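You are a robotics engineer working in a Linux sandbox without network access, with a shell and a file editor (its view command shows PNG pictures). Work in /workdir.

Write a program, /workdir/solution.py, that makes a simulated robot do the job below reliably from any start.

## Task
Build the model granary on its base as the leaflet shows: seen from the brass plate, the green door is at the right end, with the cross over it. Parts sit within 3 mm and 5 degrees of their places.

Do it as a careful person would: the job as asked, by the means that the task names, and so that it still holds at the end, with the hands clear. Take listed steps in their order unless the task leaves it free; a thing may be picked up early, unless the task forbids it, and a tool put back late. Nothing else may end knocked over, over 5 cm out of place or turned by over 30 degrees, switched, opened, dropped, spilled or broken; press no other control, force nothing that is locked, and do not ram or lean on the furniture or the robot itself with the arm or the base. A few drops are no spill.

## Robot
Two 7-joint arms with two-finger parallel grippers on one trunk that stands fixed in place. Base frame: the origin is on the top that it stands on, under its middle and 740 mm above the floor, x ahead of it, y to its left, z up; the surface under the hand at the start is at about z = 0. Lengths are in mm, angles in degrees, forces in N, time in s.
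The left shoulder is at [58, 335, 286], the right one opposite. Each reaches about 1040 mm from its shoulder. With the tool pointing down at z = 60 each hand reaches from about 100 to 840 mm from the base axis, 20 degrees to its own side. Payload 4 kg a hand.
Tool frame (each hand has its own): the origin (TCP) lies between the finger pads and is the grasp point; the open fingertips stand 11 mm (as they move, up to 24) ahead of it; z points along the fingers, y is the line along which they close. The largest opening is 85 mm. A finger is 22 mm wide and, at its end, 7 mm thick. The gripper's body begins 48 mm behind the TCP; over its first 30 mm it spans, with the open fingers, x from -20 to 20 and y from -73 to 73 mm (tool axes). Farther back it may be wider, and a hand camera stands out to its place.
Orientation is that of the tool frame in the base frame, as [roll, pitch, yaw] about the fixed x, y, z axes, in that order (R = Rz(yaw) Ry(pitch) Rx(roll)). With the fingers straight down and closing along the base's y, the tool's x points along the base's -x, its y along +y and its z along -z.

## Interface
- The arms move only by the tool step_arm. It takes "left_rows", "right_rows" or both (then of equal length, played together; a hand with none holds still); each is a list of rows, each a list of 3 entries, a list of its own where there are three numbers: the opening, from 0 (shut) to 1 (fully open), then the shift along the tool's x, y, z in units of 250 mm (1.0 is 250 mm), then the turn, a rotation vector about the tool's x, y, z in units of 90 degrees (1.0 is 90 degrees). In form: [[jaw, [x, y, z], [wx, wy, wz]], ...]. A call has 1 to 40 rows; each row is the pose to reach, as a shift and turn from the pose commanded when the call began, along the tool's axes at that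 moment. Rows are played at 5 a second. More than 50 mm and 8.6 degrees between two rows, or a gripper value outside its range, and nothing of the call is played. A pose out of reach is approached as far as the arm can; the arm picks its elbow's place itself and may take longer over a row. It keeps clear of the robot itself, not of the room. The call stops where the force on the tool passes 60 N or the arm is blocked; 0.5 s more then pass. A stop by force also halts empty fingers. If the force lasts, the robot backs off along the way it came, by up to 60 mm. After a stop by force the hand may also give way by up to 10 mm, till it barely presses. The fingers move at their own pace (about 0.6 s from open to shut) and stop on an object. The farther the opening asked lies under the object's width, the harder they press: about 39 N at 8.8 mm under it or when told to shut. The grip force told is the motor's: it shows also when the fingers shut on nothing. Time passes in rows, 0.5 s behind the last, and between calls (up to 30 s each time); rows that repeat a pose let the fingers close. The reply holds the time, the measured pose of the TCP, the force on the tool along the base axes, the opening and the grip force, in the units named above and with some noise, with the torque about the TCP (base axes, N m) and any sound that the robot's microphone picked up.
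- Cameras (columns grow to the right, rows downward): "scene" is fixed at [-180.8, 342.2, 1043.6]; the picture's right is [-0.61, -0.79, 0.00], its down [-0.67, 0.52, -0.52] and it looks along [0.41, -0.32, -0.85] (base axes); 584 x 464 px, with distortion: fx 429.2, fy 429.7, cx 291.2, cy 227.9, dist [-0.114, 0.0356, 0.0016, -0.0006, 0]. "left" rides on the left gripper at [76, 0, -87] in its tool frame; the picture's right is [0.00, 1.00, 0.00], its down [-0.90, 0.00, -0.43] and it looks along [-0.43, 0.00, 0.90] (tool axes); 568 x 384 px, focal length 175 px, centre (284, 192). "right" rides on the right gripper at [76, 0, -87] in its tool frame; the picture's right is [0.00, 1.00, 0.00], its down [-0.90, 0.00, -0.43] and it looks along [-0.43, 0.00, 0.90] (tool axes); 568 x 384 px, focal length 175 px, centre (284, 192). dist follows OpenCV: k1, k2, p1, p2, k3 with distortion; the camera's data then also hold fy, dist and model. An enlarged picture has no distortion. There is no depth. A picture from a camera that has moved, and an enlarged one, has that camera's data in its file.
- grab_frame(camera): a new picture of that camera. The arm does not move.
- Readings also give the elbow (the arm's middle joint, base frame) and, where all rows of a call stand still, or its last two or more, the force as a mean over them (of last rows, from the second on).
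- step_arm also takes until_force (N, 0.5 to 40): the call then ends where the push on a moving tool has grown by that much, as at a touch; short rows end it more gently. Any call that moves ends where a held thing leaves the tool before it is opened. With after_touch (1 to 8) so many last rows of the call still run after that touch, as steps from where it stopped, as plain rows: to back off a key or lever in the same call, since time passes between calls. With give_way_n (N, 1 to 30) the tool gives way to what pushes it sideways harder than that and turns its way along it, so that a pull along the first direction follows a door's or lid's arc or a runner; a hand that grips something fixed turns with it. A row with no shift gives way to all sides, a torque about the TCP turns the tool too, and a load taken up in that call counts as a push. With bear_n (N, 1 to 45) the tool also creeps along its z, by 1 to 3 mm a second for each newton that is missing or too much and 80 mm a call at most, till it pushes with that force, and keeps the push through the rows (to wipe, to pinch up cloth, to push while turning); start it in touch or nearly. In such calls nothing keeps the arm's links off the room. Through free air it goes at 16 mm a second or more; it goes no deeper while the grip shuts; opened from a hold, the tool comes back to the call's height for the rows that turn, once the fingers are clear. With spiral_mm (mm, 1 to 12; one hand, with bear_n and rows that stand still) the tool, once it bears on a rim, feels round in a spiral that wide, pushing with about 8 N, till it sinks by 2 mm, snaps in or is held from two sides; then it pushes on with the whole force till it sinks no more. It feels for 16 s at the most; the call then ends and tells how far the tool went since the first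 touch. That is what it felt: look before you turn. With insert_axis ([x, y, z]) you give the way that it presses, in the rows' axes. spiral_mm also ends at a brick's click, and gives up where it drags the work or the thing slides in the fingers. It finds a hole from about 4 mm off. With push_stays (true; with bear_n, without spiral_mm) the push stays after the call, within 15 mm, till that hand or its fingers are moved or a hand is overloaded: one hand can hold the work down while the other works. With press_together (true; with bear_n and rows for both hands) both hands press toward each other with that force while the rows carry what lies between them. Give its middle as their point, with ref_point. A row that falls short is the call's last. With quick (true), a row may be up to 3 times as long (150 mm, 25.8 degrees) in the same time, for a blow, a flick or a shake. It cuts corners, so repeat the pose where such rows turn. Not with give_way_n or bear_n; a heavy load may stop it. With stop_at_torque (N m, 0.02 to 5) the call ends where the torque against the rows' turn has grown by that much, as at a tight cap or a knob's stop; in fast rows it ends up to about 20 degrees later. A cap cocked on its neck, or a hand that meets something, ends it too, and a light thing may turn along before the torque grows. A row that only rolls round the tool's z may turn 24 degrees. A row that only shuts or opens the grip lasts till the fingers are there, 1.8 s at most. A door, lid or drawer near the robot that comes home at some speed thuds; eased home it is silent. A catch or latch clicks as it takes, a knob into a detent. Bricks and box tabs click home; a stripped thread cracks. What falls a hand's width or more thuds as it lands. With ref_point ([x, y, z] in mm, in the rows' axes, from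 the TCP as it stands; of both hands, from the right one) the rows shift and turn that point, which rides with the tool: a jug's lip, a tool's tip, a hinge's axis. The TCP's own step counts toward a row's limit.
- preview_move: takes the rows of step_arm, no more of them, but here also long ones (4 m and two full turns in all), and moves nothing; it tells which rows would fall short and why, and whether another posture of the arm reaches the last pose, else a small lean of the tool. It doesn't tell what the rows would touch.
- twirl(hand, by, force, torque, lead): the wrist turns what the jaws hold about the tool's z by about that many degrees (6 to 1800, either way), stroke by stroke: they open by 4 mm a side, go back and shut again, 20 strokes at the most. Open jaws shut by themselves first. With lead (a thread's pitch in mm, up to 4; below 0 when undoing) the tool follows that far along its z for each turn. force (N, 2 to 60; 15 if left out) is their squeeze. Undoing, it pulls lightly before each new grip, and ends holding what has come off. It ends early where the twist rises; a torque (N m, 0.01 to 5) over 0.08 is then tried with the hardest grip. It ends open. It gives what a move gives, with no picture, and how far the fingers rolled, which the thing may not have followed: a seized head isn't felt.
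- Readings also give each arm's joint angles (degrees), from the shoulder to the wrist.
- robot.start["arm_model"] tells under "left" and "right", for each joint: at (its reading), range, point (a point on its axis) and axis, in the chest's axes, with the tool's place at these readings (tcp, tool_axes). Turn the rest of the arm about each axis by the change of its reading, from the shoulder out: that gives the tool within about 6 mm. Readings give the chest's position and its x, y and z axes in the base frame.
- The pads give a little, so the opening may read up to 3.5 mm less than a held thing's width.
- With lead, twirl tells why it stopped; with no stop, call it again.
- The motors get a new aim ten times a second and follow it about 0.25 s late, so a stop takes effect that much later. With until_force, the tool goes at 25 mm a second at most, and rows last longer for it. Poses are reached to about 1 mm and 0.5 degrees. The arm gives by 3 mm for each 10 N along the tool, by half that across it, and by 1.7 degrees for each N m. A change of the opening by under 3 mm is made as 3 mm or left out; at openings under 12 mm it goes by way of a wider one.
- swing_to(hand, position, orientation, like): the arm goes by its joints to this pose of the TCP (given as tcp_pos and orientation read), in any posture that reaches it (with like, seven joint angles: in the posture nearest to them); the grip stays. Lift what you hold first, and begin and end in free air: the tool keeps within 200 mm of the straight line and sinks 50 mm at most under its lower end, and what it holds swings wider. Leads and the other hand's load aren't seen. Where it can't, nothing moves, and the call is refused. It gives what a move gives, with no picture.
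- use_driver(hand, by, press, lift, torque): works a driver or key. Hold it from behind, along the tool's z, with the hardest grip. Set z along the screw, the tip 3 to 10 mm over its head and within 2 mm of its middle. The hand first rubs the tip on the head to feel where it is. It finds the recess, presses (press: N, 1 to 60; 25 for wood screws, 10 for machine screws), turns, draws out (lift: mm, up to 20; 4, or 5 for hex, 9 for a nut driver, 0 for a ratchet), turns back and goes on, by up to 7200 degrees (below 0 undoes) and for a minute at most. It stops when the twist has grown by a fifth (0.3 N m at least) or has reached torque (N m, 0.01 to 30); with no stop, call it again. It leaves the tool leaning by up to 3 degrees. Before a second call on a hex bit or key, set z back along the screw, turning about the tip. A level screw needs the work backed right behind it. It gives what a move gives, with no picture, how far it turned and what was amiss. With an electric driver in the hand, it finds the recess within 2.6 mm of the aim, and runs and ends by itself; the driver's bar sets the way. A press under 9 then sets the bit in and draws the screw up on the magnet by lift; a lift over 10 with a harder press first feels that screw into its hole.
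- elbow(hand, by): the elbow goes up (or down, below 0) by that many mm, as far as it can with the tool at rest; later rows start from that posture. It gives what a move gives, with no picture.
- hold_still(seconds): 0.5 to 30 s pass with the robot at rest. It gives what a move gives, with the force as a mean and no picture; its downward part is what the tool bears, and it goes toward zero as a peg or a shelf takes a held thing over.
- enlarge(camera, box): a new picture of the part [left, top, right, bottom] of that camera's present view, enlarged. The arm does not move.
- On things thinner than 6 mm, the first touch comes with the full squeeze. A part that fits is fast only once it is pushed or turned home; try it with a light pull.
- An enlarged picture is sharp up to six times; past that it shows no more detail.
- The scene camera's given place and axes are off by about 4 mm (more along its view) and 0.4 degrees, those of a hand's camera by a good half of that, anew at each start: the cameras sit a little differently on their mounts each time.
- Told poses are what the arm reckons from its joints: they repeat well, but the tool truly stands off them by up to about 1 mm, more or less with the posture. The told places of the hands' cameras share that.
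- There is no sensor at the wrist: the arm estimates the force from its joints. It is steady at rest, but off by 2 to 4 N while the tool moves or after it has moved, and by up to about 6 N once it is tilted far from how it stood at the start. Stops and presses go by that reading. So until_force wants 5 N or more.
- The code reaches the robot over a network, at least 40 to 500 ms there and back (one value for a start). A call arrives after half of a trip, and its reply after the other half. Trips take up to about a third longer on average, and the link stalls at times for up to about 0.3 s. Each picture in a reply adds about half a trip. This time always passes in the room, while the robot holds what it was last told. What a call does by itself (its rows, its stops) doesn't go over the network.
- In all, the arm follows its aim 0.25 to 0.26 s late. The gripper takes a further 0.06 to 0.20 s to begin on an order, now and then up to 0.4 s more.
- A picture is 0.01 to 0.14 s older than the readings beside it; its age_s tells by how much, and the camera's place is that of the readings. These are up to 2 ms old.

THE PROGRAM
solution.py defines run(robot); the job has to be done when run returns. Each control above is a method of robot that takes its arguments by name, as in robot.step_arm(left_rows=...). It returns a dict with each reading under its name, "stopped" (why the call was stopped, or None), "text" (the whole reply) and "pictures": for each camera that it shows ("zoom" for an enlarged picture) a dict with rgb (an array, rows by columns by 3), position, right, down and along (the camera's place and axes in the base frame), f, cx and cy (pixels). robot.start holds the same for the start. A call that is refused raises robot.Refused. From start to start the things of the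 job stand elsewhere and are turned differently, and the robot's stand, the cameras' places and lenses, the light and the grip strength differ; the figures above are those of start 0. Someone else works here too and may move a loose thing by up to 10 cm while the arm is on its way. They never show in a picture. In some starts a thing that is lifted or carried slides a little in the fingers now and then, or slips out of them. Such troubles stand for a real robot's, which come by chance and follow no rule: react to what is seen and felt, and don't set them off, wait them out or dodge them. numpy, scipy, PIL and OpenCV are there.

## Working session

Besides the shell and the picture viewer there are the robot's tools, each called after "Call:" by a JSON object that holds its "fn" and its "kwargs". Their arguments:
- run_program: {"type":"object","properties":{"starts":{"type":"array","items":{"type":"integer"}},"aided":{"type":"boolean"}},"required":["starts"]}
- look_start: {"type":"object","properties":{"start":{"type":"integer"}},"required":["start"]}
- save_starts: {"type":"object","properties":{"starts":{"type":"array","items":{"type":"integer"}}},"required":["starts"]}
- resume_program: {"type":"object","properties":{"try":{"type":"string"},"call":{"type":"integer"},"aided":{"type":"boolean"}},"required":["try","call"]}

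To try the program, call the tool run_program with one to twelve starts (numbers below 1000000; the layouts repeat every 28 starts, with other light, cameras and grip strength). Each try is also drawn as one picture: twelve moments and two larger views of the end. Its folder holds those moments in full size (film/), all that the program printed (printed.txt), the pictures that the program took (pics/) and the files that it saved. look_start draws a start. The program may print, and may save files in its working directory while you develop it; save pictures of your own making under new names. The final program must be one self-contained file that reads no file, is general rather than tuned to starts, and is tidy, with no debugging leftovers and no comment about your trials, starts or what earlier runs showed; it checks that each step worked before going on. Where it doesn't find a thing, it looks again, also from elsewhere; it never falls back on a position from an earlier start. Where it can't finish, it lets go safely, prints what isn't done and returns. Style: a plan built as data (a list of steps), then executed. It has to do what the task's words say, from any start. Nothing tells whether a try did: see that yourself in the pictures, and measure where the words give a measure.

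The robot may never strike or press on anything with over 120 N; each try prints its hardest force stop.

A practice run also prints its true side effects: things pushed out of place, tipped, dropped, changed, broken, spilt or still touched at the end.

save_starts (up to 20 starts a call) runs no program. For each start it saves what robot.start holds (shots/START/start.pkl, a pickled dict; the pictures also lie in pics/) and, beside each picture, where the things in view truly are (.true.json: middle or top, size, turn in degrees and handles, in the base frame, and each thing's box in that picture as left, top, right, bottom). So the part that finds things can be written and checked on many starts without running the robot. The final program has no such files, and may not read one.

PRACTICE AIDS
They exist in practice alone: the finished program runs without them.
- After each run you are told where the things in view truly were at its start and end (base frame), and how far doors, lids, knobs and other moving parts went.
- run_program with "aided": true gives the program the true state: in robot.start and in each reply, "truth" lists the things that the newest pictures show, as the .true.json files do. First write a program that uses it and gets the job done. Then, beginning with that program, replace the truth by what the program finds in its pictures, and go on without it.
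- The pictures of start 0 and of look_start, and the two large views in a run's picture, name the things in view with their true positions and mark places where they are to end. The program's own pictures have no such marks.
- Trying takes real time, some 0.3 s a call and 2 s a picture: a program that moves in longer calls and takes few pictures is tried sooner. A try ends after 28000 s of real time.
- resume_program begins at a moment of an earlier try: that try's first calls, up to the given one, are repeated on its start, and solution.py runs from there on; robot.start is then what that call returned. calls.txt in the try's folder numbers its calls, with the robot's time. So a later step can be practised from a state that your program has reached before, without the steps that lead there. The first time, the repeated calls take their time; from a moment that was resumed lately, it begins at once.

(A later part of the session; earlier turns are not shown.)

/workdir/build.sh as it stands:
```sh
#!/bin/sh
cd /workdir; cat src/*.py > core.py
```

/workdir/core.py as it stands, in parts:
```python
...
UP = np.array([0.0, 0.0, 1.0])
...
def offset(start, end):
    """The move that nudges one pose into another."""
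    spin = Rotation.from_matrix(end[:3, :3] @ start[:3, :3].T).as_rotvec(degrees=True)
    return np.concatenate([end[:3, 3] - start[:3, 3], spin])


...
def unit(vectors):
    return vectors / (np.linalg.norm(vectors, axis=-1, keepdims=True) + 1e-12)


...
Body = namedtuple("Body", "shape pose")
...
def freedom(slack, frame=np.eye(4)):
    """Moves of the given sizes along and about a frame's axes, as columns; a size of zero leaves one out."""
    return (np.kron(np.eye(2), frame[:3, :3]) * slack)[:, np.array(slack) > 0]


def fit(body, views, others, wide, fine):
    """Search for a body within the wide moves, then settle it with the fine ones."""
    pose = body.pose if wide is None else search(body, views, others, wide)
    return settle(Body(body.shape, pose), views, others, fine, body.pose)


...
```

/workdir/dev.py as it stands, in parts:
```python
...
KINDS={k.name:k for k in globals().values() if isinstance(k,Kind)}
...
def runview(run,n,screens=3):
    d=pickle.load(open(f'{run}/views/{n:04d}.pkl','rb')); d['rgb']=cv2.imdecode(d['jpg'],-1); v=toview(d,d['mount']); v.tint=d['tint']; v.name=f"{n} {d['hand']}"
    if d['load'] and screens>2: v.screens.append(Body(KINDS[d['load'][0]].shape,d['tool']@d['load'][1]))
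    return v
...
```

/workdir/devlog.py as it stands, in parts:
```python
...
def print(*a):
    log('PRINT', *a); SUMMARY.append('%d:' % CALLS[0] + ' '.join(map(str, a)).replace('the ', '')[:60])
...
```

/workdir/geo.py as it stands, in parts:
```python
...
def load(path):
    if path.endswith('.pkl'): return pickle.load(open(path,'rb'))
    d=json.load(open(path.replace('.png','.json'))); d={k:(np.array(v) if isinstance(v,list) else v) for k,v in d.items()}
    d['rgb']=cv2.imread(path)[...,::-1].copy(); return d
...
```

```bash
cd /workdir && cat devlog.py e10.py; echo ------; cat fake.py sim.py; echo -----; cat mklay.py rs.py ev.py
```

```text
# ---- dev only
import pickle, time, sys, os, traceback, base64, zlib
np.set_printoptions(precision=2, suppress=True, linewidth=200)
KINDS = {k.name: k for k in list(globals().values()) if isinstance(k, Kind)}
SHAPES = {id(k.shape): k.name for k in KINDS.values()}
ARMS, CALLS, NOW, SAVE, TRUTH = [], [0], [0.0], [True], []
_print, SUMMARY = print, []
def log(*a):
    with open('log.txt', 'a') as f: _print('[%d %.0fs]' % (CALLS[0], NOW[0]), *a, file=f)
def print(*a):
    log('PRINT', *a); SUMMARY.append('%d:' % CALLS[0] + ' '.join(map(str, a)).replace('the ', '')[:60])
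class Spy:
    def __init__(s, r):
        s.r, s.start, s.Refused = r, r.start, r.Refused
    def __getattr__(s, n):
        def call(**k):
            CALLS[0] += 1
            rep = getattr(s.r, n)(**k)
            NOW[0] = rep.get('time', NOW[0])
            if rep.get('stopped') or 'sound' in rep.get('text', ''):
                log('  ', n, 'STOP', (rep.get('stopped') or '')[:110], [l for l in rep['text'].split('\n') if 'sound' in l])
            if k.get('bear_n'): log('   BEAR', {a: b for a, b in rep.items() if not a.startswith(('left_', 'right_', 'chest')) and a not in ('text', 'pictures', 'truth', 'time')})
            if n == 'preview_move' and any('short' in a for a in rep): log('   preview', rep['text'][:260].replace('\n', ' | '))
            with open('replies.txt', 'a') as f: _print('#%d' % CALLS[0], n, {a: (len(b) if a.endswith('rows') else b) for a, b in k.items()}, rep.get('text'), file=f)
            s.last = rep
            for t in rep.get('truth') or ():
                if 'centre' in t: TRUTH.append((CALLS[0], t))
            return rep
        return call
def viewdict(v):
    return dict(jpg=cv2.imencode('.png', v.rgb)[1], pose=v.told, focus=v.focus, centre=v.centre, mount=inverse(v.told) @ v.pose, tint=v.tint, **getattr(v, 'extra', {}))
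_enlarge = Arm.enlarge
def enlarge(self, box_):
    before = self.pose
    v = _enlarge(self, box_)
    v.extra = dict(hand=self.name, tool=self.pose, width=self.width, arms=[(a.pose, a.elbow, a.width) for a in ARMS], n=CALLS[0],
                   load=self.load and (self.load.kind.name, self.held), before=before)
    if SAVE[0]:
        os.makedirs('views', exist_ok=True); pickle.dump(viewdict(v), open('views/%04d.pkl' % CALLS[0], 'wb'))
    return v
Arm.enlarge = enlarge
_init = Arm.__init__
def init(self, *a):
    _init(self, *a); ARMS.append(self)
Arm.__init__ = init
FITS = []
_fit = fit
def fit(body, views, others, wide, fine):
    f = _fit(body, views, others, wide, fine)
    if len(views) <= 3 and sys._getframe(1).f_code.co_name not in ('recognise', 'review'):
        FITS.append(dict(kind=SHAPES.get(id(body.shape)), prior=body.pose, pose=f.pose, views=[v.extra['n'] for v in views], wide=wide, fine=fine, support=f.support,
                         others=[(SHAPES[id(b.shape)], b.pose) for b in others if id(b.shape) in SHAPES], who=sys._getframe(1).f_code.co_name, screens=[len(v.screens) for v in views]))
        log('   fit#%d' % (len(FITS) - 1), FITS[-1]['who'], FITS[-1]['kind'], 'moved', offset(body.pose, f.pose), 'su %.2f n %d' % (f.support, f.count))
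        pickle.dump(FITS, open('fits.pkl', 'wb'))
    return f
def wrap_method(cls, name, before=None, after=None):
    old = getattr(cls, name)
    def new(self, *a, **k):
        if before: before(self, *a, **k)
        r = old(self, *a, **k)
        if after: after(self, r, *a, **k)
        return r
    setattr(cls, name, new)
def tilt_of(p): return np.degrees(np.arccos(np.clip(-p[2, 2], -1, 1)))
wrap_method(Builder, 'take_hold', lambda s, part, leg: log(' pick', part.kind.name, part.pose[:3, 3], leg.arm.name, 'cost %.1f tilt %.0f width %.1f' % (leg.cost, tilt_of(leg.pick.tool), leg.grasp.width), 'exit', leg.pick.exit, 'to', leg.site.pose[:3, 3]))
wrap_method(Builder, 'descend', None, lambda s, r, arm, tool, step: log('   descend short %.1f' % r, 'err', offset(tool, arm.pose), 'F', arm.force))
wrap_method(Arm, 'set_jaw', None, lambda s, r, w: log('   jaw %.1f -> %.1f %.0fN' % (w, s.width, s.squeeze), 'F', s.force) if s.squeeze > 5 else None)
wrap_method(Builder, 'check', None, lambda s, r, arm, part, step: log(' placed', step.name, 'off', offset(s.site(step).pose, part.pose), 'in base', (inverse(s.built['base'].pose) @ part.pose)[:3, 3]))
wrap_method(Arm, 'home_in', None, lambda s, r, goal, *a: log('   home_in err', offset(goal, s.pose)))
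wrap_method(Arm, 'watch_load', lambda s, stopped: log('   SLIP', s.load.kind.name, 'at', (s.pose @ s.held)[:3, 3], 'width %.1f' % s.width) if s.load and (s.width < s.grasp.width - 4 or 'left the tool' in (stopped or '')) else None)
wrap_method(Cell, 'search', lambda s, t: log(' search', t.kind.name, t.pose[:3, 3]), lambda s, r, t: log(' found', t.kind.name, t.pose[:3, 3], 'up', t.pose[:3, 2], 'lost', [t.kind.name for t in s.things if t.lost]))
wrap_method(Builder, 'attempt', lambda s, step: (keep(s, step.name), log('STEP', step.name)))
wrap_method(Builder, 'recover', lambda s, thing: keep(s, 'recover'))
def snapshot(b):
    T = b.cell.things
    ix = lambda t: None if t is None else T.index(t)
    return dict(calls=CALLS[0], things=[(t.kind.name, t.pose, t.place, ix(t.carrier)) for t in T], lost=[t.lost for t in T], more=[{k: v for k, v in t.__dict__.items() if k not in ('kind', 'shape', 'carrier')} for t in T], built={n: ix(t) for n, t in b.built.items()},
                cell={k: getattr(b.cell, k) for k in ('corners', 'bounds')}, rests=[b.cell.rests[a] for a in b.cell.arms],
                arms=[dict({k: v for k, v in a.__dict__.items() if k not in ('robot', 'column', 'load', 'grasp')}, load=ix(a.load), grasp=a.grasp and tuple(a.grasp)) for a in b.cell.arms])
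def restore(robot, start, S):
    robot.start = start
    b = Builder(robot); c = b.cell
    c.things = [Thing(KINDS[n], p) for n, p, _, _ in S['things']]
    for t, (_, _, place, k) in zip(c.things, S['things']): t.place, t.carrier = place, None if k is None else c.things[k]
    [setattr(t, 'lost', l) or setattr(t, 'sunk', 12.0 * bool(t.carrier)) for t, l in zip(c.things, S['lost'])]; [t.__dict__.update(d) for t, d in zip(c.things, S.get('more', ()))]; b.built = {n: c.things[k] for n, k in S['built'].items()}
    c.__dict__.update(S['cell']); c.rests = dict(zip(c.arms, S['rests']))
    for a, d in zip(c.arms, S['arms']):
        a.__dict__.update(d); a.load = None if d['load'] is None else c.things[d['load']]; a.grasp = d['grasp'] and Grasp(*d['grasp'])
    CALLS[0] = S['calls']
    return b
def keep(b, name):
    if name == 'end': pickle.dump(TRUTH, open('truth.pkl', 'wb'))
    os.makedirs('states', exist_ok=True); pickle.dump(snapshot(b), open('states/%04d_%s.pkl' % (CALLS[0], name.replace(' ', '_')), 'wb'))
def run(robot):
    robot=Spy(robot); pickle.dump(robot.start,open('start.pkl','wb'))
    b=Builder(robot)
    try:
        b.prepare(); log('missing',[t.kind.name for t in b.cell.things if t.lost],[offset(np.eye(4),a.mount) for a in b.cell.arms])
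        for st in PLAN: b.do(st)
    except Trouble as t: print('GAVE UP',t)
    except Exception: print('CRASH'); log(traceback.format_exc())
    keep(b,'end'); _print('built',len(b.built)-1,'t %.0f'%NOW[0],' | '.join(SUMMARY)[-500:])
------
from dev import *
class Fake:
    "kinematic stand-in for the robot"
    class Refused(Exception): pass
    def __init__(s,start):
        s.start=pickle.load(open(f'/workdir/shots/{start%28}/start.pkl','rb')); s.state=dict(s.start); s.t=0; s.cell=None
    def elbow(s,**k): return dict(s.state,stopped=None)
    def swing_to(s,**k): return dict(s.state,stopped=None)
    def preview_move(s,**k): return {}
    def step_arm(s,**k):
        for arm in s.cell.arms:
            rows=k.get(arm.name+'_rows')
            if rows:
                for a,b in zip([[0,[0]*3,[0]*3]]+rows,rows):
                    assert np.linalg.norm(np.subtract(a[1],b[1]))*250<50 and np.degrees((Rotation.from_rotvec(np.multiply(a[2],np.pi/2)).inv()*Rotation.from_rotvec(np.multiply(b[2],np.pi/2))).magnitude())<8.6,(a,b)
                j,p,w=rows[-1]; P=arm.aim@shift(*np.multiply(p,250))@turn(*np.multiply(w,90)); s.t+=.2*len(rows)+.7
                n=arm.name; s.state[n+'_tcp_pos']=P[:3,3]; s.state[n+'_orientation']=Rotation.from_matrix(P[:3,:3]).as_euler('xyz',degrees=True)
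                s.state[n+'_gripper_width']=max(j*85,getattr(arm,'block',0)); s.state[n+'_elbow']=arm.postures([P])[1][0]
                s.state[n+'_joint angles']=[0,0,0,0,0,0,-arm.side*arm.polar(P)[5]]
        return dict(s.state,stopped=None)
    def enlarge(s,camera,box):
        arm=[a for a in s.cell.arms if a.name==camera][0]; k=568/(box[2]-box[0])
        return {'pictures':{'zoom':dict(zip(("right","down","along","position"),(arm.pose@arm.lens)[:3].T),rgb=np.zeros((384,568,3),np.uint8),f=175.3*k,cx=(284-box[0])*k,cy=(192-box[1])*k)}}
def fakecell(s):
    r=Fake(s); c=Cell(r); r.cell=c; return r,c
"offline: the whole plan with a kinematic robot and no vision. sim.py LAYOUT.. ; layouts come from lay/N.pkl"
from rs import *
import rs, dev
def layout(n):
    S=pickle.load(open(f'/workdir/lay/{n}.pkl','rb')); r=fake.Fake(0); r.state=dict(S['start'])
    b=restore(r,S['start'],S['state']); r.cell=c=b.cell
    for a in c.arms:
        a.lens[:3,:3]=Rotation.from_matrix(a.lens[:3,:3]).as_matrix(); a.aim=a.pose=c.rests[a]; a.joints=np.zeros(7); a.shunned=[]
        r.state[a.name+'_tcp_pos']=a.pose[:3,3]; r.state[a.name+'_orientation']=Rotation.from_matrix(a.pose[:3,:3]).as_euler('xyz',degrees=True); r.state[a.name+'_joint angles']=[0]*7
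    return b
OUT=[]
_choose=Builder.choose
class Stop(Exception): pass
def choose(s,st):
    try: return _choose(s,st)
    except Trouble: raise Stop()
Builder.choose=choose
Builder.measure=lambda *a,**k: None
Builder.measure_load=lambda *a,**k: None
Builder.tell_tenon=lambda *a: None
rs.keep=lambda *a: None
rs.print=lambda *a: OUT.append('['+' '.join(map(str,a)).replace('the ','')+']')
def pre(s,part,leg): leg.arm.block=leg.grasp.width; OUT.append('%s:%s%.0f/%.0f'%(part.kind.name[:3],leg.arm.name[0],leg.cost,tilt_of(leg.pick.tool))+'x'*(leg.pick.exit is not UP)+(str(offset(part.pose,leg.site.pose)[[0,1,5]].round()) if part.kind.cargo else '')) if leg.cost>4 or part.kind.cargo or '-v' in sys.argv else None
wrap_method(Builder,'take_hold',pre)
wrap_method(Builder,'release',lambda s,arm,*a: setattr(arm,'block',0))
if __name__=='__main__':
  for n in [a for a in sys.argv[1:] if a[0]!='-']:
    b=layout(n); OUT.clear(); t=time.time()
    for st in PLAN:
        try: b.do(st)
        except (Trouble,Stop) as e:
            OUT.append('FAIL '+st.name); 
            for a in b.cell.arms: a.load=None; a.block=0
            p=[t for t in b.cell.of_kind(st.kind) if t.place is None][0]; p.carrier=None; p.pose=b.site(st).pose; p.place=st.place; b.built[st.name]=p
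    print(n,'%.0fs'%(time.time()-t),' '.join(k for i,k in enumerate(OUT) if i==0 or k!=OUT[i-1]),flush=True)
-----
"collect the first state of each layout into lay/"
from rs import *
os.makedirs('lay',exist_ok=True)
for d in sorted(glob.glob('runs/*_start*')):
    n=int(d.split('start')[1])%28; f=sorted(glob.glob(d+'/states/*pillar_1.pkl'))
    if f and 'lost' in (S:=pickle.load(open(f[0],'rb'))): pickle.dump(dict(start=pickle.load(open(d+'/start.pkl','rb')),state=S),open(f'lay/{n}.pkl','wb'))
import dev
for n in (7,10,13,22,23,24,26,27):
    if not os.path.exists(f'lay/{n}.pkl'):
        D=pickle.load(open(sorted(glob.glob(f'runs/*_start{n}/survey2.pkl'))[-1],'rb'))
        r=fake.Fake(n); r.start=D['start']; r.state=dict(r.start); b=Builder(r); c=r.cell=b.cell; W={a:[] for a in c.arms}
        for d in D['views']:
            P=d['pose']; v=View(dict(rgb=d['rgb'],right=P[:3,0],down=P[:3,1],along=P[:3,2],position=P[:3,3],f=d['focus'],cx=d['centre'][0]+.5,cy=d['centre'][1]+.5),np.eye(4),[Body(s,d['tool']) for s in gripper(d['width'])])
            for a,(p,e,w) in zip(c.arms,d['arms']): a.pose,a.elbow,a.width=p,e,w
            W[[a for a in c.arms if a.name==d['hand']][0]].append(c.screened(v))
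        c.first_survey=lambda: W; b.prepare()
        pickle.dump(dict(start=D['start'],state=snapshot(b)),open(f'lay/{n}.pkl','wb')); print(n,[t.kind.name for t in c.things if t.lost])
"offline: restore a saved state with the fake robot"
import sys,glob,pickle
src=open('/workdir/core.py').read()+open('/workdir/devlog.py').read()
exec(compile(src,'core+devlog','exec'))
log=lambda *a: None
import fake
SAVE[0]=False
def state(run,which=-1):
    run=sorted(glob.glob('/workdir/runs/'+run))[-1]
    f=sorted(glob.glob(run+'/states/*.pkl'))[which] if isinstance(which,int) else sorted(glob.glob(run+'/states/*%s*.pkl'%which))[0]
    r=fake.Fake(0); st=pickle.load(open(run+'/start.pkl','rb')); r.state=dict(st)
    b=restore(r,st,pickle.load(open(f,'rb'))); r.cell=b.cell
    for a in b.cell.arms:
        r.state[a.name+'_tcp_pos']=a.pose[:3,3]; r.state[a.name+'_orientation']=Rotation.from_matrix(a.pose[:3,:3]).as_euler('xyz',degrees=True)
    return b
def views_of(run,b,lo,hi):
    run=sorted(glob.glob('/workdir/runs/'+run))[-1]; c=b.cell; W={a:[] for a in c.arms}
    old=[(a.pose,a.elbow,a.width) for a in c.arms]
    for f in sorted(glob.glob(run+'/views/*.pkl')):
        if lo<=int(f[-8:-4])<=hi:
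            d=pickle.load(open(f,'rb')); P=d['pose']; arm=[a for a in c.arms if a.name==d['hand']][0]
            v=View(dict(rgb=cv2.imdecode(d['jpg'],-1),right=P[:3,0],down=P[:3,1],along=P[:3,2],position=P[:3,3],f=d['focus'],cx=d['centre'][0]+.5,cy=d['centre'][1]+.5),arm.mount,[Body(s,d['tool']) for s in gripper(d['width'])])
            v.tint=arm.tint; v.extra=d; v.name='%d %s'%(d['n'],d['hand'])
            for a,(p,e,w) in zip(c.arms,d['arms']): a.pose,a.elbow,a.width=p,e,w
            W[arm].append(c.screened(v))
    for a,(p,e,w) in zip(c.arms,old): a.pose,a.elbow,a.width=p,e,w
    return W
def crops(V,p,bodies,half=45,sc=3,n=4,images=None):
    import dev; ims=[]
    for k,v in enumerate(V):
        u=v.project(np.array(p,float))
        if v.shows(u,5):
            if images is not None: keep=v.rgb; v.rgb=(np.clip(images[k]@np.array([[0,1,0],[1,0,0],[1,1,0],[1,1,1.]]),0,1)*255).astype(np.uint8)
            im=cv2.copyMakeBorder(dev.draw(v,bodies,sc=sc),half*sc,half*sc,half*sc,half*sc,cv2.BORDER_CONSTANT); x,y=(u*sc).astype(int)
            if images is not None: v.rgb=keep
            im=im[y:y+2*half*sc,x:x+2*half*sc].copy(); cv2.putText(im,v.name,(3,14),0,.5,(255,0,255),1); ims.append(im)
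    return ims
print=__import__('builtins').print
"true errors of the built parts in the base frame: ev.py RUNGLOB [-m: also my measuring error]"
from rs import *
MID={'pillar':38.5,'capstone':5.5,'floor':18.3,'door gable':42,'plain gable':42,'wall':32.5,'roof':28.7,'cross':30,'pinnacle':27}
for run in sorted(glob.glob('/workdir/runs/'+sys.argv[1])):
    if not os.path.exists(run+'/truth.pkl'): continue
    T=pickle.load(open(run+'/truth.pkl','rb')); S=pickle.load(open(sorted(glob.glob(run+'/states/*end.pkl'))[-1],'rb'))
    base=S['things'][S['built']['base']][1].copy(); tb=[t for n,t in T if t['name']=='granary base'][-1]; db=base[:2,3]-tb['centre'][:2]
    base[:2,3]-=db-np.clip(db,-.5,.5); base[2,3]=0; out=[]; worst=0
    for st in PLAN:
        if st.name in S['built']:
            kind,pose=S['things'][S['built'][st.name]][:2]; mine=carry(pose,[0,0,MID[kind]])
            c=[t for n,t in T if kind.split()[-1] in t['name'].split()[-1] and np.linalg.norm(np.subtract(t['centre'],mine))<14]
            if not c: out.append(st.name[:4]+'?'); continue
            e=carry(inverse(base),c[-1]['centre'])-carry(st.place,[0,0,MID[kind]]); worst=max(worst,np.linalg.norm(e))
            if np.linalg.norm(e)>1.6 or c[-1]['tilt']>1: out.append('%s(%.1f %.1f %.1f%s)'%(st.name[:4],*e,' t%d'%c[-1]['tilt'] if c[-1]['tilt']>1 else '')+('m'+str((mine-c[-1]['centre']).round(1)) if '-m' in sys.argv else ''))
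    print(run.split('/')[-1][4:],len(S['built'])-1,'worst %.1f'%worst,' '.join(out))
```

View /workdir/start0/pics/000_scene.png

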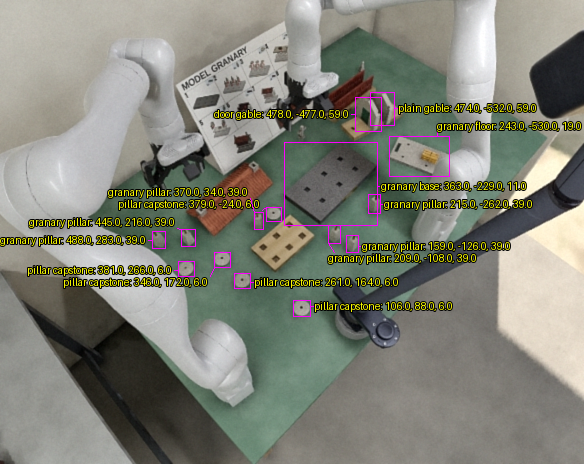

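```bash
cd /workdir && export OMP_NUM_THREADS=1 && ls runs | tr '\n' ' ' && cat map.py dg.py sf.py dev.py | head -120; df -h /workdir | tail -1
```

```text
002_start1 004_start0 005_start0 006_start0 007_start28 008_start0 009_start0 010_start0 011_start0 012_start0 013_start0 013_start10 013_start24 014_start0 014_start10 014_start11 014_start13 014_start15 014_start2 014_start22 014_start23 014_start24 014_start26 014_start27 014_start7 015_start0 015_start11 015_start15 015_start2 016_start0 016_start1 016_start11 016_start15 016_start2 016_start3 017_start12 017_start14 017_start16 017_start17 017_start18 017_start19 017_start20 017_start4 017_start5 017_start6 017_start8 017_start9 018_start0 "top view sketches of layouts"
from sim import *
def sketch(b,name,sc=.42):
    c=b.cell; im=np.full((480,720,3),255,np.uint8); px=lambda p: np.column_stack([360-np.atleast_2d(p)[:,1]*sc,400-np.atleast_2d(p)[:,0]*sc]).astype(np.int32)
    cv2.fillPoly(im,[px(c.corners)],(200,230,200))
    for a in c.arms:
        for r in (49,728): cv2.circle(im,tuple(px(a.shoulder)[0]),int(r*sc),(120,120,255),1)
        cv2.drawMarker(im,tuple(px(c.rests[a][:3,3])[0]),(0,0,255),0,8)
    for t,col in [(Body(MAST,np.eye(4)),(0,0,0))]+[(t.body,{'red':(200,60,40),'wood':(210,170,90),'grey':(110,110,110)}[t.kind.paint]) for t in c.things if not t.lost]:
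        for s in t.shape.solids: cv2.polylines(im,[cv2.convexHull(px(carry(t.pose,s.corners)))],True,col,1)
    cv2.putText(im,str(name),(4,20),0,.7,(0,0,0),2); return im
if __name__=='__main__': dev.sheet([sketch(layout(n),n) for n in sys.argv[1:]],2)
from sim import *
import collections
def upto(n,name):
    b=layout(n)
    for st in PLAN:
        if st.name==name: return b,st
        s=b.site(st); p=min([t for t in b.cell.of_kind(st.kind) if t.place is None],key=lambda t:apart(t.pose,s.pose)[0]); p.pose,p.place,p.carrier=s.pose,st.place,b.built['base']; b.built[st.name]=p
def why(c,P,arm,T,w,way):
    for share in (0,.2,.6,1):
        pose=shift(*share*way)@T; hand=[Body(s,pose) for s in (*gripper(w+GAP),gripper(w)[0])]+[Body(CAMERA_CASE,pose)]; O=P.obstacles[arm]
        (st,),(el,)=arm.postures([pose]); fore=np.linspace(el,carry(pose,-WRIST*UP),5); cs=np.vstack([carry(b.pose,b.shape.corners) for b in hand])
        if not np.isfinite(st): return 'posture%g'%share
        if not c.within_bounds(cs) or not c.within_bounds(fore,40): return 'bounds'
        if clearance(fore,O.tall,70)<70: return 'forearm'
        if min(lowest(hand[1]),lowest(hand[-1]))<6: return 'low'
        for b in O.bodies:
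            if c.room(arm,pose,hand[:-1],Obstacles([b],carry(b.pose,b.shape.skin(5.0 if b.shape.radius<160 else 14.)),[]),3)<1.5: return SHAPES.get(id(b.shape),'robot')+'%g'%share
def diag(b,part,site):
    c=b.cell; P=Planner(c,part)
    for arm in c.arms:
        tools,st=P.strains(arm,part.kind.grasps,site); res=collections.Counter(); ok=[]
        for k,j in np.argwhere(np.isfinite(st))[:400]:
            g=part.kind.grasps[k]; T=tools[k,j]; way=(max(site.rise,engagement(Body(part.shape,site.pose),T,g.width,UP))+HOVER)*UP; t=P.tightness(arm,T,g.width,way)
            if np.isfinite(t): ok.append('%.1f+%.1f+%.1f/%d'%(g.cost,st[k,j],t,round(tilt_of(T))))
            else: res[why(c,P,arm,T,g.width,way)]+=1
        print('  ',arm.name,'of',st.size,dict(res),len(ok),sorted(ok,key=lambda s:eval(s.split('/')[0]))[:5])
if __name__=='__main__':
    b,st=upto(sys.argv[1],sys.argv[2])
    for p in b.cell.of_kind(st.kind):
        if p.place is None:
            print('pick',p.pose[:3,3],bearing(p.pose[:,0]),p.pose[:3,2]); diag(b,p,Site(p.pose,p.sunk))
            print('put',b.site(st).pose[:3,3]); diag(b,p,b.site(st))
            if p.carrier: print('rack',p.carrier.pose[:3,3],bearing(p.carrier.pose[:,0])); diag(b,p.carrier,Site(p.carrier.pose,0))
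from dev import *
import sys
a=[x for x in sys.argv[2:] if not x.startswith('-')]
run=sorted(glob.glob('runs/'+sys.argv[1]))[-1]
if '-v' in sys.argv: sheet([draw(runview(run,int(n)),[],gain=1.3) for n in a],min(len(a),2 if len(a)<5 else 3),sc=1 if len(a)<5 else .75)
else: showfits(run,list(map(int,a)),2 if '-2' in sys.argv else 3,prior='-p' in sys.argv,sc=1 if '-2' in sys.argv else .75)
from core import *
import pickle, glob
from scipy.optimize import least_squares
np.set_printoptions(precision=2,suppress=True,linewidth=160)
def loadview(f,mount=np.eye(4)):
    d=pickle.load(open(f,'rb')); P=d['pose']
    v=View(dict(rgb=d['rgb'],right=P[:3,0],down=P[:3,1],along=P[:3,2],position=P[:3,3],f=d['focus'],cx=d['centre'][0]+.5,cy=d['centre'][1]+.5),mount,[Body(s,d['tool']) for s in gripper(d['width'])])
    v.told=P; v.tool=d['tool']; v.name=f.split('/')[-1][:-4]; v.d=d; return v
def draw(v,bodies,sc=1,others=(),col=(255,0,255),gain=1.0):
    im=cv2.resize(v.rgb,None,fx=sc,fy=sc,interpolation=cv2.INTER_CUBIC) if sc!=1 else v.rgb.copy()
    if gain!=1: im=np.clip(im*float(gain),0,255).astype(np.uint8)
    for b in bodies:
        P,_=edge_points(b,v,[o for o in bodies if o is not b]+list(others),5.0/sc)
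        for u in v.project(P): cv2.circle(im,tuple(np.round(((u+.5)*sc-.5)*8).astype(int)),5,col,-1,cv2.LINE_AA,3)
    cv2.putText(im,getattr(v,'name',''),(3,14),0,.5,(255,255,0),1)
    return im
def sheet(ims,n,out='v/a.png',sc=1):
    ims=list(ims)
    while len(ims)%n: ims.append(ims[0]*0)
    im=np.vstack([np.hstack(ims[i:i+n]) for i in range(0,len(ims),n)])
    if sc!=1: im=cv2.resize(im,None,fx=sc,fy=sc,interpolation=cv2.INTER_AREA)
    cv2.imwrite(out,im[...,::-1])
def vray(v,u,w): return unit(v.pose[:3,:3]@np.array([(u-v.centre[0])/v.focus,(w-v.centre[1])/v.focus,1]))
def vonz(v,u,w,z): d=vray(v,u,w); return v.eye+d*(z-v.eye[2])/d[2]
def vtri(*obs):
    A=np.zeros((3,3)); b=np.zeros(3)
    for v,u,w in obs:
        d=vray(v,u,w); M=np.eye(3)-np.outer(d,d); A+=M; b+=M@v.eye
    return np.linalg.solve(A,b)
def ba(fn,par,pose,views,slack=(1,1,0,0,0,1),mount=None,fixed=(),reaches=(10,6,4,3),pervis=0.4,others=()):
    """fit shape parameters, pose, (mount) and a small offset per camera pose"""
    par=dict(par); keys=[k for k in par if k not in fixed]; ax=freedom(slack,pose)
    groups=sorted({tuple(v.tool[:3,3].round(0)) for v in views}); gi=[groups.index(tuple(v.tool[:3,3].round(0))) for v in views]
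    base=[v.told if mount is not None else v.pose.copy() for v in views]
    x0=np.concatenate([[par[k] for k in keys],np.zeros(ax.shape[1]),np.zeros(6),np.zeros(3*len(groups))]); x=x0.copy()
    n1=len(keys); n2=n1+ax.shape[1]; cache={}
    def state(x):
        key=tuple(x[:n1])
        if key not in cache: cache[key]=fn(**{**par,**dict(zip(keys,x[:n1]))})
        M=nudge(np.eye(4),x[n2:n2+6]) if mount is not None else np.eye(4)
        for v,b,g in zip(views,base,gi):
            v.pose=shift(*x[n2+6+3*g:n2+9+3*g])@b@M; v.eye=v.pose[:3,3]
        return Body(cache[key],nudge(pose,ax@x[n1:n2])),M
    for reach in reaches:
        body,_=state(x); meas=[]
        for v in views:
            t=trace(body,v,list(others),reach,9.0)
            if t is None: meas.append(None); continue
            o,m=nearest_edges(t); k=m>.3
            meas.append((t.pixels[k]+t.normals[k]*o[k,None],t.points[k],np.sqrt(m[k]),t.normals[k]))
        def res(x):
            body,_=state(x); E=carry(body.pose,body.shape.edges[:,:2]); out=[]
            for v,m in zip(views,meas):
                if m is None or not len(m[0]): continue
                px,P,w,nr=m; d=E[:,1]-E[:,0]; Q=v.project(E); dq=unit(Q[:,1]-Q[:,0])
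                t=np.clip(((P[:,None]-E[:,0])*d).sum(2)/(d*d).sum(1),0,1)
                dist=np.linalg.norm(P[:,None]-E[:,0]-t[...,None]*d,axis=2)+5*np.abs(nr@dq.T)
                e=dist.argmin(1); n=dq[e]@np.array([[0,1],[-1,0.]]); n*=np.sign((n*nr).sum(1))[:,None]
                out.append(((px-Q[e,0])*n).sum(1)*w)
            out+= [(x[:n1]-x0[:n1])/10,x[n2:n2+6]/[3,3,3,.3,.3,.3],x[n2+6:]/pervis*3]
            return np.concatenate(out)
        for it in range(4):
            r=res(x); J=np.stack([(res(x+1e-2*e)-r)/1e-2 for e in np.eye(len(x))],1); J[np.abs(J)>60]=0
            w=1/(1+(r/(reach/4))**2); npri=len(x)-ax.shape[1]; w[-npri:]=1
            x=x-np.linalg.solve((J.T*w)@J+1e-3*np.eye(len(x)),(J.T*w)@r)
    body,M=state(x); par.update(zip(keys,x[:n1]))
    print({k:round(float(v),2) for k,v in par.items()}); print('pose',body.pose[:3,3],offset(np.eye(4),body.pose)[3:],'medres',np.median(np.abs(r)).round(2),'view offs rms',x[n2+6:].std().round(2))
    if mount is not None: print('mount',x[n2:n2+6], 'offs',x[n2+6:])
    return par,body,M
/dev/vda        252G  3.8G   78G   5% /
```

```bash
cd /workdir && export OMP_NUM_THREADS=1 && python mklay.py; ls lay; python map.py 22 24 26 27
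```

```text
0.pkl
1.pkl
10.pkl
11.pkl
13.pkl
14.pkl
15.pkl
16.pkl
18.pkl
2.pkl
20.pkl
22.pkl
23.pkl
24.pkl
26.pkl
27.pkl
3.pkl
4.pkl
5.pkl
7.pkl
8.pkl
9.pkl
```

View /workdir/v/a.png

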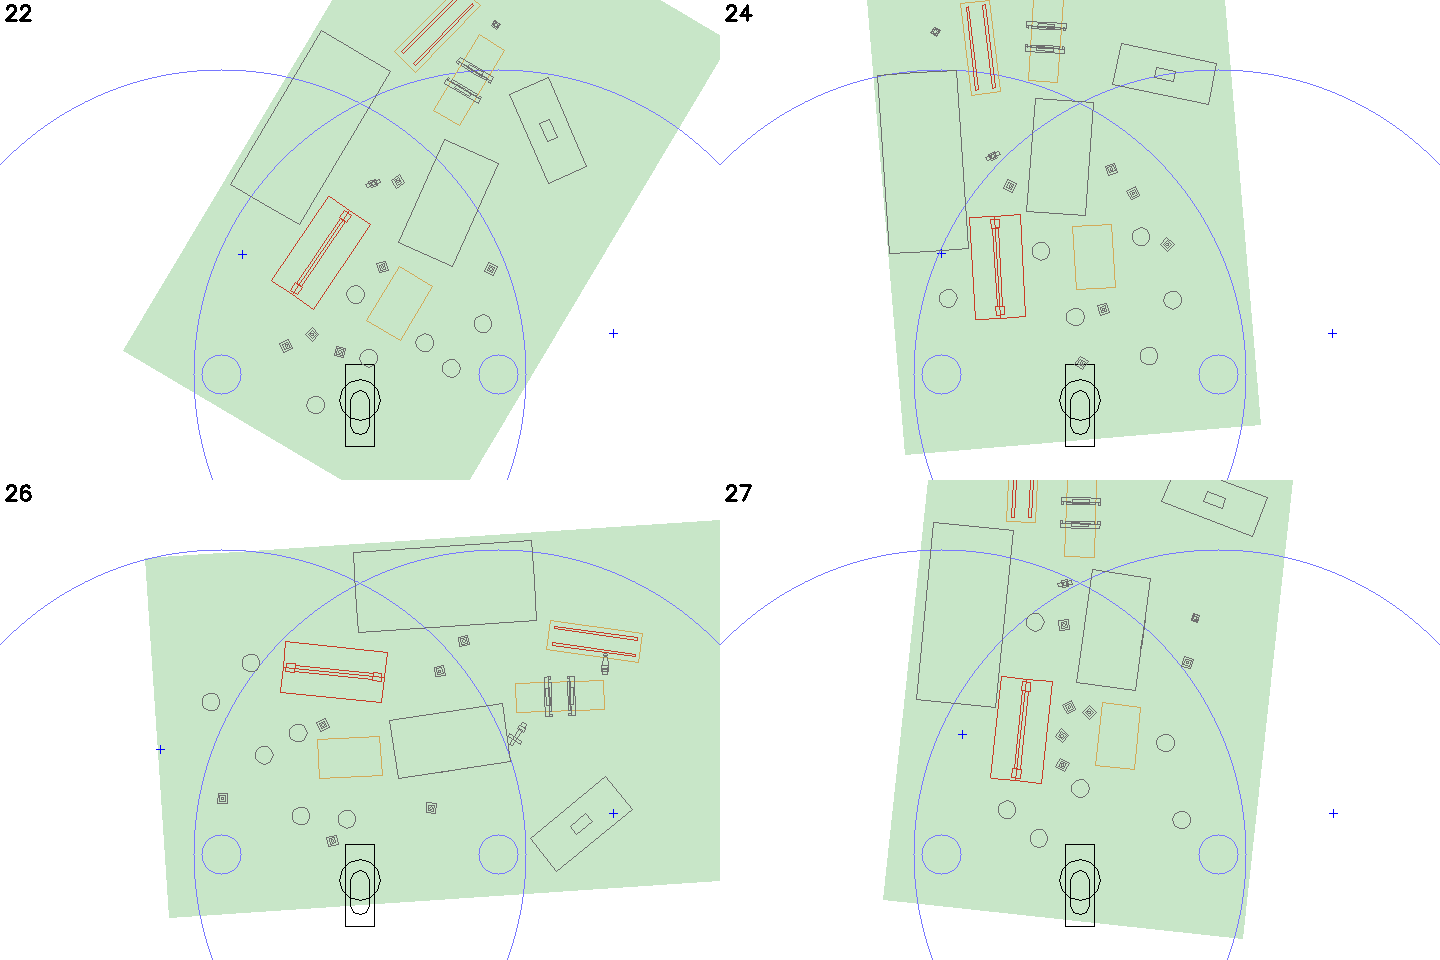

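```bash
cd /workdir && export OMP_NUM_THREADS=1 && sed -n 1,200p dev.py | tail -22; cat t32.py; python ev.py '01[67]*' -m
```

```text
def mosaic(c,V,level=5,cell=1.25):
    g=Grid(c.corners.min(0),c.corners.max(0),cell); acc=0; w=0
    for v in V:
        ok=(~ndimage.binary_dilation(v.silhouette(v.screens),iterations=3)).astype(np.float32)
        wt=g.rectify(v,ok,level)*( (v.eye[2]/np.linalg.norm(np.dstack([g.points-v.eye[:2],np.full(g.points.shape[:2],v.eye[2])]),axis=2))**20)
        acc=acc+g.rectify(v,v.rgb.astype(np.float32),level)*wt[...,None]; w=w+wt
    im=np.clip(acc/(w[...,None]+1e-9),0,255).astype(np.uint8).copy()
    for th in c.things:
        p=((carry(th.pose,th.shape.corners)[:,:2]-g.low)/cell).astype(np.int32); cv2.polylines(im,[cv2.convexHull(p)],True,(255,0,255),1)
    return np.ascontiguousarray(im.transpose(1,0,2)[::-1,::-1])
def runview(run,n,screens=3):
    d=pickle.load(open(f'{run}/views/{n:04d}.pkl','rb')); d['rgb']=cv2.imdecode(d['jpg'],-1); v=toview(d,d['mount']); v.tint=d['tint']; v.name=f"{n} {d['hand']}"
    if d['load'] and screens>2: v.screens.append(Body(KINDS[d['load'][0]].shape,d['tool']@d['load'][1]))
    return v
def showfits(run,ids,cols=3,gain=1.3,prior=False,sc=1):
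    F=pickle.load(open(f'{run}/fits.pkl','rb')); ims=[]
    for i in ids:
        f=F[i]
        for n,k in zip(f['views'],f['screens']):
            v=runview(run,n,k); v.name=f"#{i} {v.name} {f['kind']} su {f['support']:.2f}"
            ims.append(draw(v,[Body(KINDS[f['kind']].shape,f['prior' if prior else 'pose'])],others=[Body(KINDS[a].shape,b) for a,b in f['others']],gain=gain))
    sheet(ims,min(cols,len(ims)),sc=sc)
import re,glob,sys,numpy as np
for f in sorted(glob.glob('runs/%s/log.txt'%sys.argv[1])):
    out=[]; n=0
    for l in open(f):
        if ' pick ' in l: tilt=re.search(r'tilt (\d+)',l)[1]; k=0
        m=re.search(r'\[(\d+) .*measure_load (.*) moved \[(.*)\] su (\S+)',l)
        if m:
            v=np.array(m[3].split(),float); n+=1; k+=1
            if (np.linalg.norm(v[:3])>2 or np.linalg.norm(v[3:5])>2.5) and m[2]!='wall' and k<3: out.append('%s %s/%s.%d xy%.1f z%.1f r%.1f su%s'%(m[1],m[2][:4],tilt,k,np.linalg.norm(v[:2]),v[2],np.linalg.norm(v[3:5]),m[4][1:]))
        if 'SLIP' in l: out.append('SLIP '+l.split('SLIP')[1].strip()[:5]+l.split()[0])
    print(f.split('/')[1],n,' | '.join(out))
start14 20 worst 2.0 caps(-1.2 1.5 -0.5)m[0.7 1.1 1.2] caps(-0.4 1.8 -0.5)m[0.4 0.7 1.3] caps(1.1 1.6 -0.5)m[0.2 1.  1.6] door(1.6 -0.4 -0.0)m[-0.7  0.9 -0.5] plai(1.2 -1.3 -0.0)m[-0.5  0.7 -0.8] fron? back? roof? cros? pinn?
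start16 20 worst 1.7 caps(1.4 0.8 -0.5)m[-0.5 -0.1  1.6] plai(-1.2 1.2 -0.0)m[-1.1  0.  -1. ] fron? back? roof? cros? pinn?
start18 15 worst 10.9 pill(0.2 -2.4 0.5 t4)m[ 0.3 -4.   0.1] pill(-1.5 -2.7 0.5 t6)m[-0.6 -4.2 -0.4] pill(-0.2 -3.5 1.5 t8)m[ 0.7 -5.  -2. ] caps(0.0 -3.4 0.5 t4)m[ 0.9 -4.7  1.1] caps(-1.0 -5.8 0.5 t7)m[ 0.6 -6.8  1.6] caps(0.2 -6.7 0.5 t8)m[ 1.3 -8.5  1.4] floo(0.7 -9.8 4.7 t8)m[  2.4 -11.1  -4.2] plai(-1.1 2.2 -0.0)m[-1.3 -1.1  0.4]
start20 15 worst 2.3 door(1.6 1.6 -0.0)m[-0.4 -0.1 -0.3]
start4 20 worst 1.4 fron? back? roof? cros? pinn?
start5 14 worst 1.5 
start8 20 worst 2.6 door(1.8 1.9 -0.0)m[ 0.2  0.5 -0.2] fron? back? roof? cros? pinn?
start9 20 worst 2.2 door(0.6 2.1 -0.0)m[-0.8  0.2 -0.8] fron? back? roof? cros? pinn?
```

```bash
cd /workdir && export OMP_NUM_THREADS=1 && cat > t33.py <<'EOF'
"in-hand fits: slide-only against free"
from dev import *
import sys
def slide_axes(tool,size):
    way=unit(UP-(UP@tool[:3,1])*tool[:3,1]); return np.r_[way*size,0,0,0][:,None]
for run in sorted(glob.glob('runs/'+sys.argv[1])):
    if not os.path.exists(run+'/fits.pkl'): continue
    F=pickle.load(open(run+'/fits.pkl','rb')); out=[]; seen=set()
    for i,f in enumerate(F):
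        if f['who']!='measure_load' or f['views'][0] in seen or (len(sys.argv)>2 and f['kind'] not in sys.argv[2:]): continue
        seen.add(f['views'][0]); v=runview(run,f['views'][0],2); b=Body(KINDS[f['kind']].shape,f['prior']); T=v.tool
        a=fit(b,[v],[],slide_axes(T,9),np.hstack([slide_axes(T,2),freedom((.7,.5,.3,.7,.7,1),T)]))
        g=fit(b,[v],[],freedom((6,1,6,2,10,2),T),freedom((2,.5,2,1,3,1),T))
        d=offset(a.pose,g.pose); m=offset(b.pose,a.pose); loc=lambda m: np.r_[m[:3]@T[:3,:3],m[3:]@T[:3,:3]].round(1)
        if np.linalg.norm(d[:3])>1 or np.linalg.norm(d[3:])>1.5 or a.support<.5 or len(sys.argv)>2: out.append('  #%d %s %.2f %s | %.2f %s'%(i,f['kind'][:5],a.support,loc(m),g.support,loc(offset(b.pose,g.pose))))
    print(run,len(seen)); print('\n'.join(out))
EOF
sed -i '1,3s/^import pickle, glob/import pickle, glob, os/' dev.py; sh build.sh; python t33.py '017*' | cut -c1-110 | head -70
```

```text
runs/017_start14 43
  #3 pilla 0.66 [ 0.   0.   0.1  0.   0.2 -0.2] | 0.67 [ 1.4 -0.1 -0.3  0.1  1.5 -0.2]
  #8 pilla 0.69 [ 0.1  0.  -0.1  0.   0.   0.1] | 0.63 [ 3.1 -0.  -1.   0.1  3.   0.1]
  #16 pilla 0.64 [-0.1 -0.1  0.1 -0.4  0.4  0.2] | 0.71 [-1.2 -0.1  0.8 -0.5  0.2 -0. ]
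  #18 pilla 0.66 [ 0.1  0.1  0.2 -0.1  0.3 -0. ] | 0.68 [ 1.7  0.1  0.3 -0.1  2.1 -0. ]
  #74 plain 0.68 [ 0.   0.1  0.4 -0.2  0.3  0.2] | 0.68 [-0.9  0.1  1.  -0.2 -0.1  0.1]
  #99 cross 0.61 [-0.2 -0.   0.3  0.  -0.5  0.1] | 0.72 [ 0.3 -0.1 -1.3  0.5 -1.  -0.5]
runs/017_start16 42
  #21 pilla 0.33 [-0.3  0.  -2.3 -0.2  0.2  0.2] | 0.74 [-1.8  0.2  0.7 -1.2 -0.   0.3]
  #90 roof 0.63 [-0.2 -0.1  0.  -0.3 -0.   0.1] | 0.80 [-1.6 -0.2  0.  -0.4 -0.2  0.2]
  #96 cross 0.60 [-0.7 -0.1 -2.6 -0.1 -0.1 -0.1] | 0.75 [-2.  -0.1 -0.1 -0.1  0.1 -0.1]
runs/017_start18 42
  #18 pilla 0.43 [-0.6 -0.1  1.8  0.1 -0.1  0.1] | 0.55 [ 0.1 -0.2  2.1  0.4  1.1 -0.1]
  #64 capst 0.64 [-0.9  0.1 -1.8  0.2 -0.4 -0. ] | 0.69 [-1.5  0.  -1.   0.2 -1.  -0. ]
  #88 wall 0.62 [-0.  -0.1  0.2 -0.3  0.   0.2] | 0.70 [-0.6 -0.1 -0.1 -0.4  2.  -0.2]
  #92 wall 0.76 [-0.  -0.1  0.3 -0.3 -0.  -0.2] | 0.79 [-1.2 -0.1  0.7 -0.3  1.3 -0.2]
  #95 wall 0.42 [ 0.1 -0.   0.  -0.1 -0.1 -0.1] | 0.61 [ 0.1  0.2  0.1  0.7 -0.6  0.7]
  #96 wall 0.47 [ 0.   0.1  0.1  0.1 -0.   0.3] | 0.47 [-0.   0.   0.1  0.2 -0.   0.2]
runs/017_start20 46
  #3 pilla 0.70 [-0.1  0.   0.1 -0.   0.1  0. ] | 0.62 [ 3.9 -0.  -1.  -0.   4.  -0.1]
  #13 pilla 0.79 [-0.  0.  0. -0. -0. -0.] | 0.79 [ 1.4  0.1 -0.  -0.1  1.4  0. ]
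  #72 door  0.55 [-0.1  0.   0.9 -0.1  0.3  0.1] | 0.62 [-0.1  0.1  2.6 -0.1  1.3  0. ]
  #84 wall 0.72 [ 0.1  0.  -0.1  0.  -0.1  0.1] | 0.74 [ 0.4 -0.   0.5 -0.  -1.6 -0.1]
  #87 wall 0.72 [ 0.1  0.   0.8  0.  -0.  -0.1] | 0.70 [-0.6  0.   0.3  0.1  1.6  0. ]
  #90 wall 0.73 [ 0.1 -0.   0.8 -0.  -0.1 -0. ] | 0.79 [ 0.1 -0.   0.9 -0.  -1.6 -0.1]
  #101 wall 0.61 [ 0.1  0.1 -0.3  0.2 -0.1  0.2] | 0.79 [ 0.3 -0.1 -0.3 -0.4 -1.4 -0.7]
runs/017_start4 47
  #105 cross 0.52 [ 0.1  0.   0.3 -0.1 -0.1  0.3] | 0.59 [-1.  -0.1  2.2  0.  -0.2  0.3]
  #110 pinna 0.48 [ 0.2 -0.   0.8  0.2  0.1 -0.3] | 0.57 [-0.9 -0.1  1.3  0.3 -0.1 -0.3]
runs/017_start5 30
  #16 pilla 0.18 [ 0.4 -0.1  3.  -0.2 -0.5 -0.2] | 0.29 [ 7.1  0.2  3.4  0.9 -6.2 -0.1]
  #19 pilla 0.44 [-0.1  0.   0.  -0.   0.1 -0.1] | 0.73 [-0.2 -0.2  0.7  1.1  0.5 -0.2]
  #74 plain 0.24 [ 0.1  0.   0.1  0.1 -0.1 -0.3] | 0.26 [ 0.4 -0.3 -0.6 -1.3 -0.7 -0.2]
runs/017_start8 51
  #121 pinna 0.58 [-0.2  0.  -0.3 -0.1  0.1  0.3] | 0.81 [ 1.7  0.1  0.4 -0.2  4.   0.1]
runs/017_start9 40
  #26 pilla 0.42 [ 0.1 -0.1 -0.  -0.2  0.2  0. ] | 0.73 [ 0.2 -0.1  0.  -0.9  0.4  0.1]
  #66 door  0.55 [-0.4 -0.1 -1.8 -0.2  0.3 -0.3] | 0.76 [ 1.  -0.  -0.2 -0.4  0.2 -0. ]
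```

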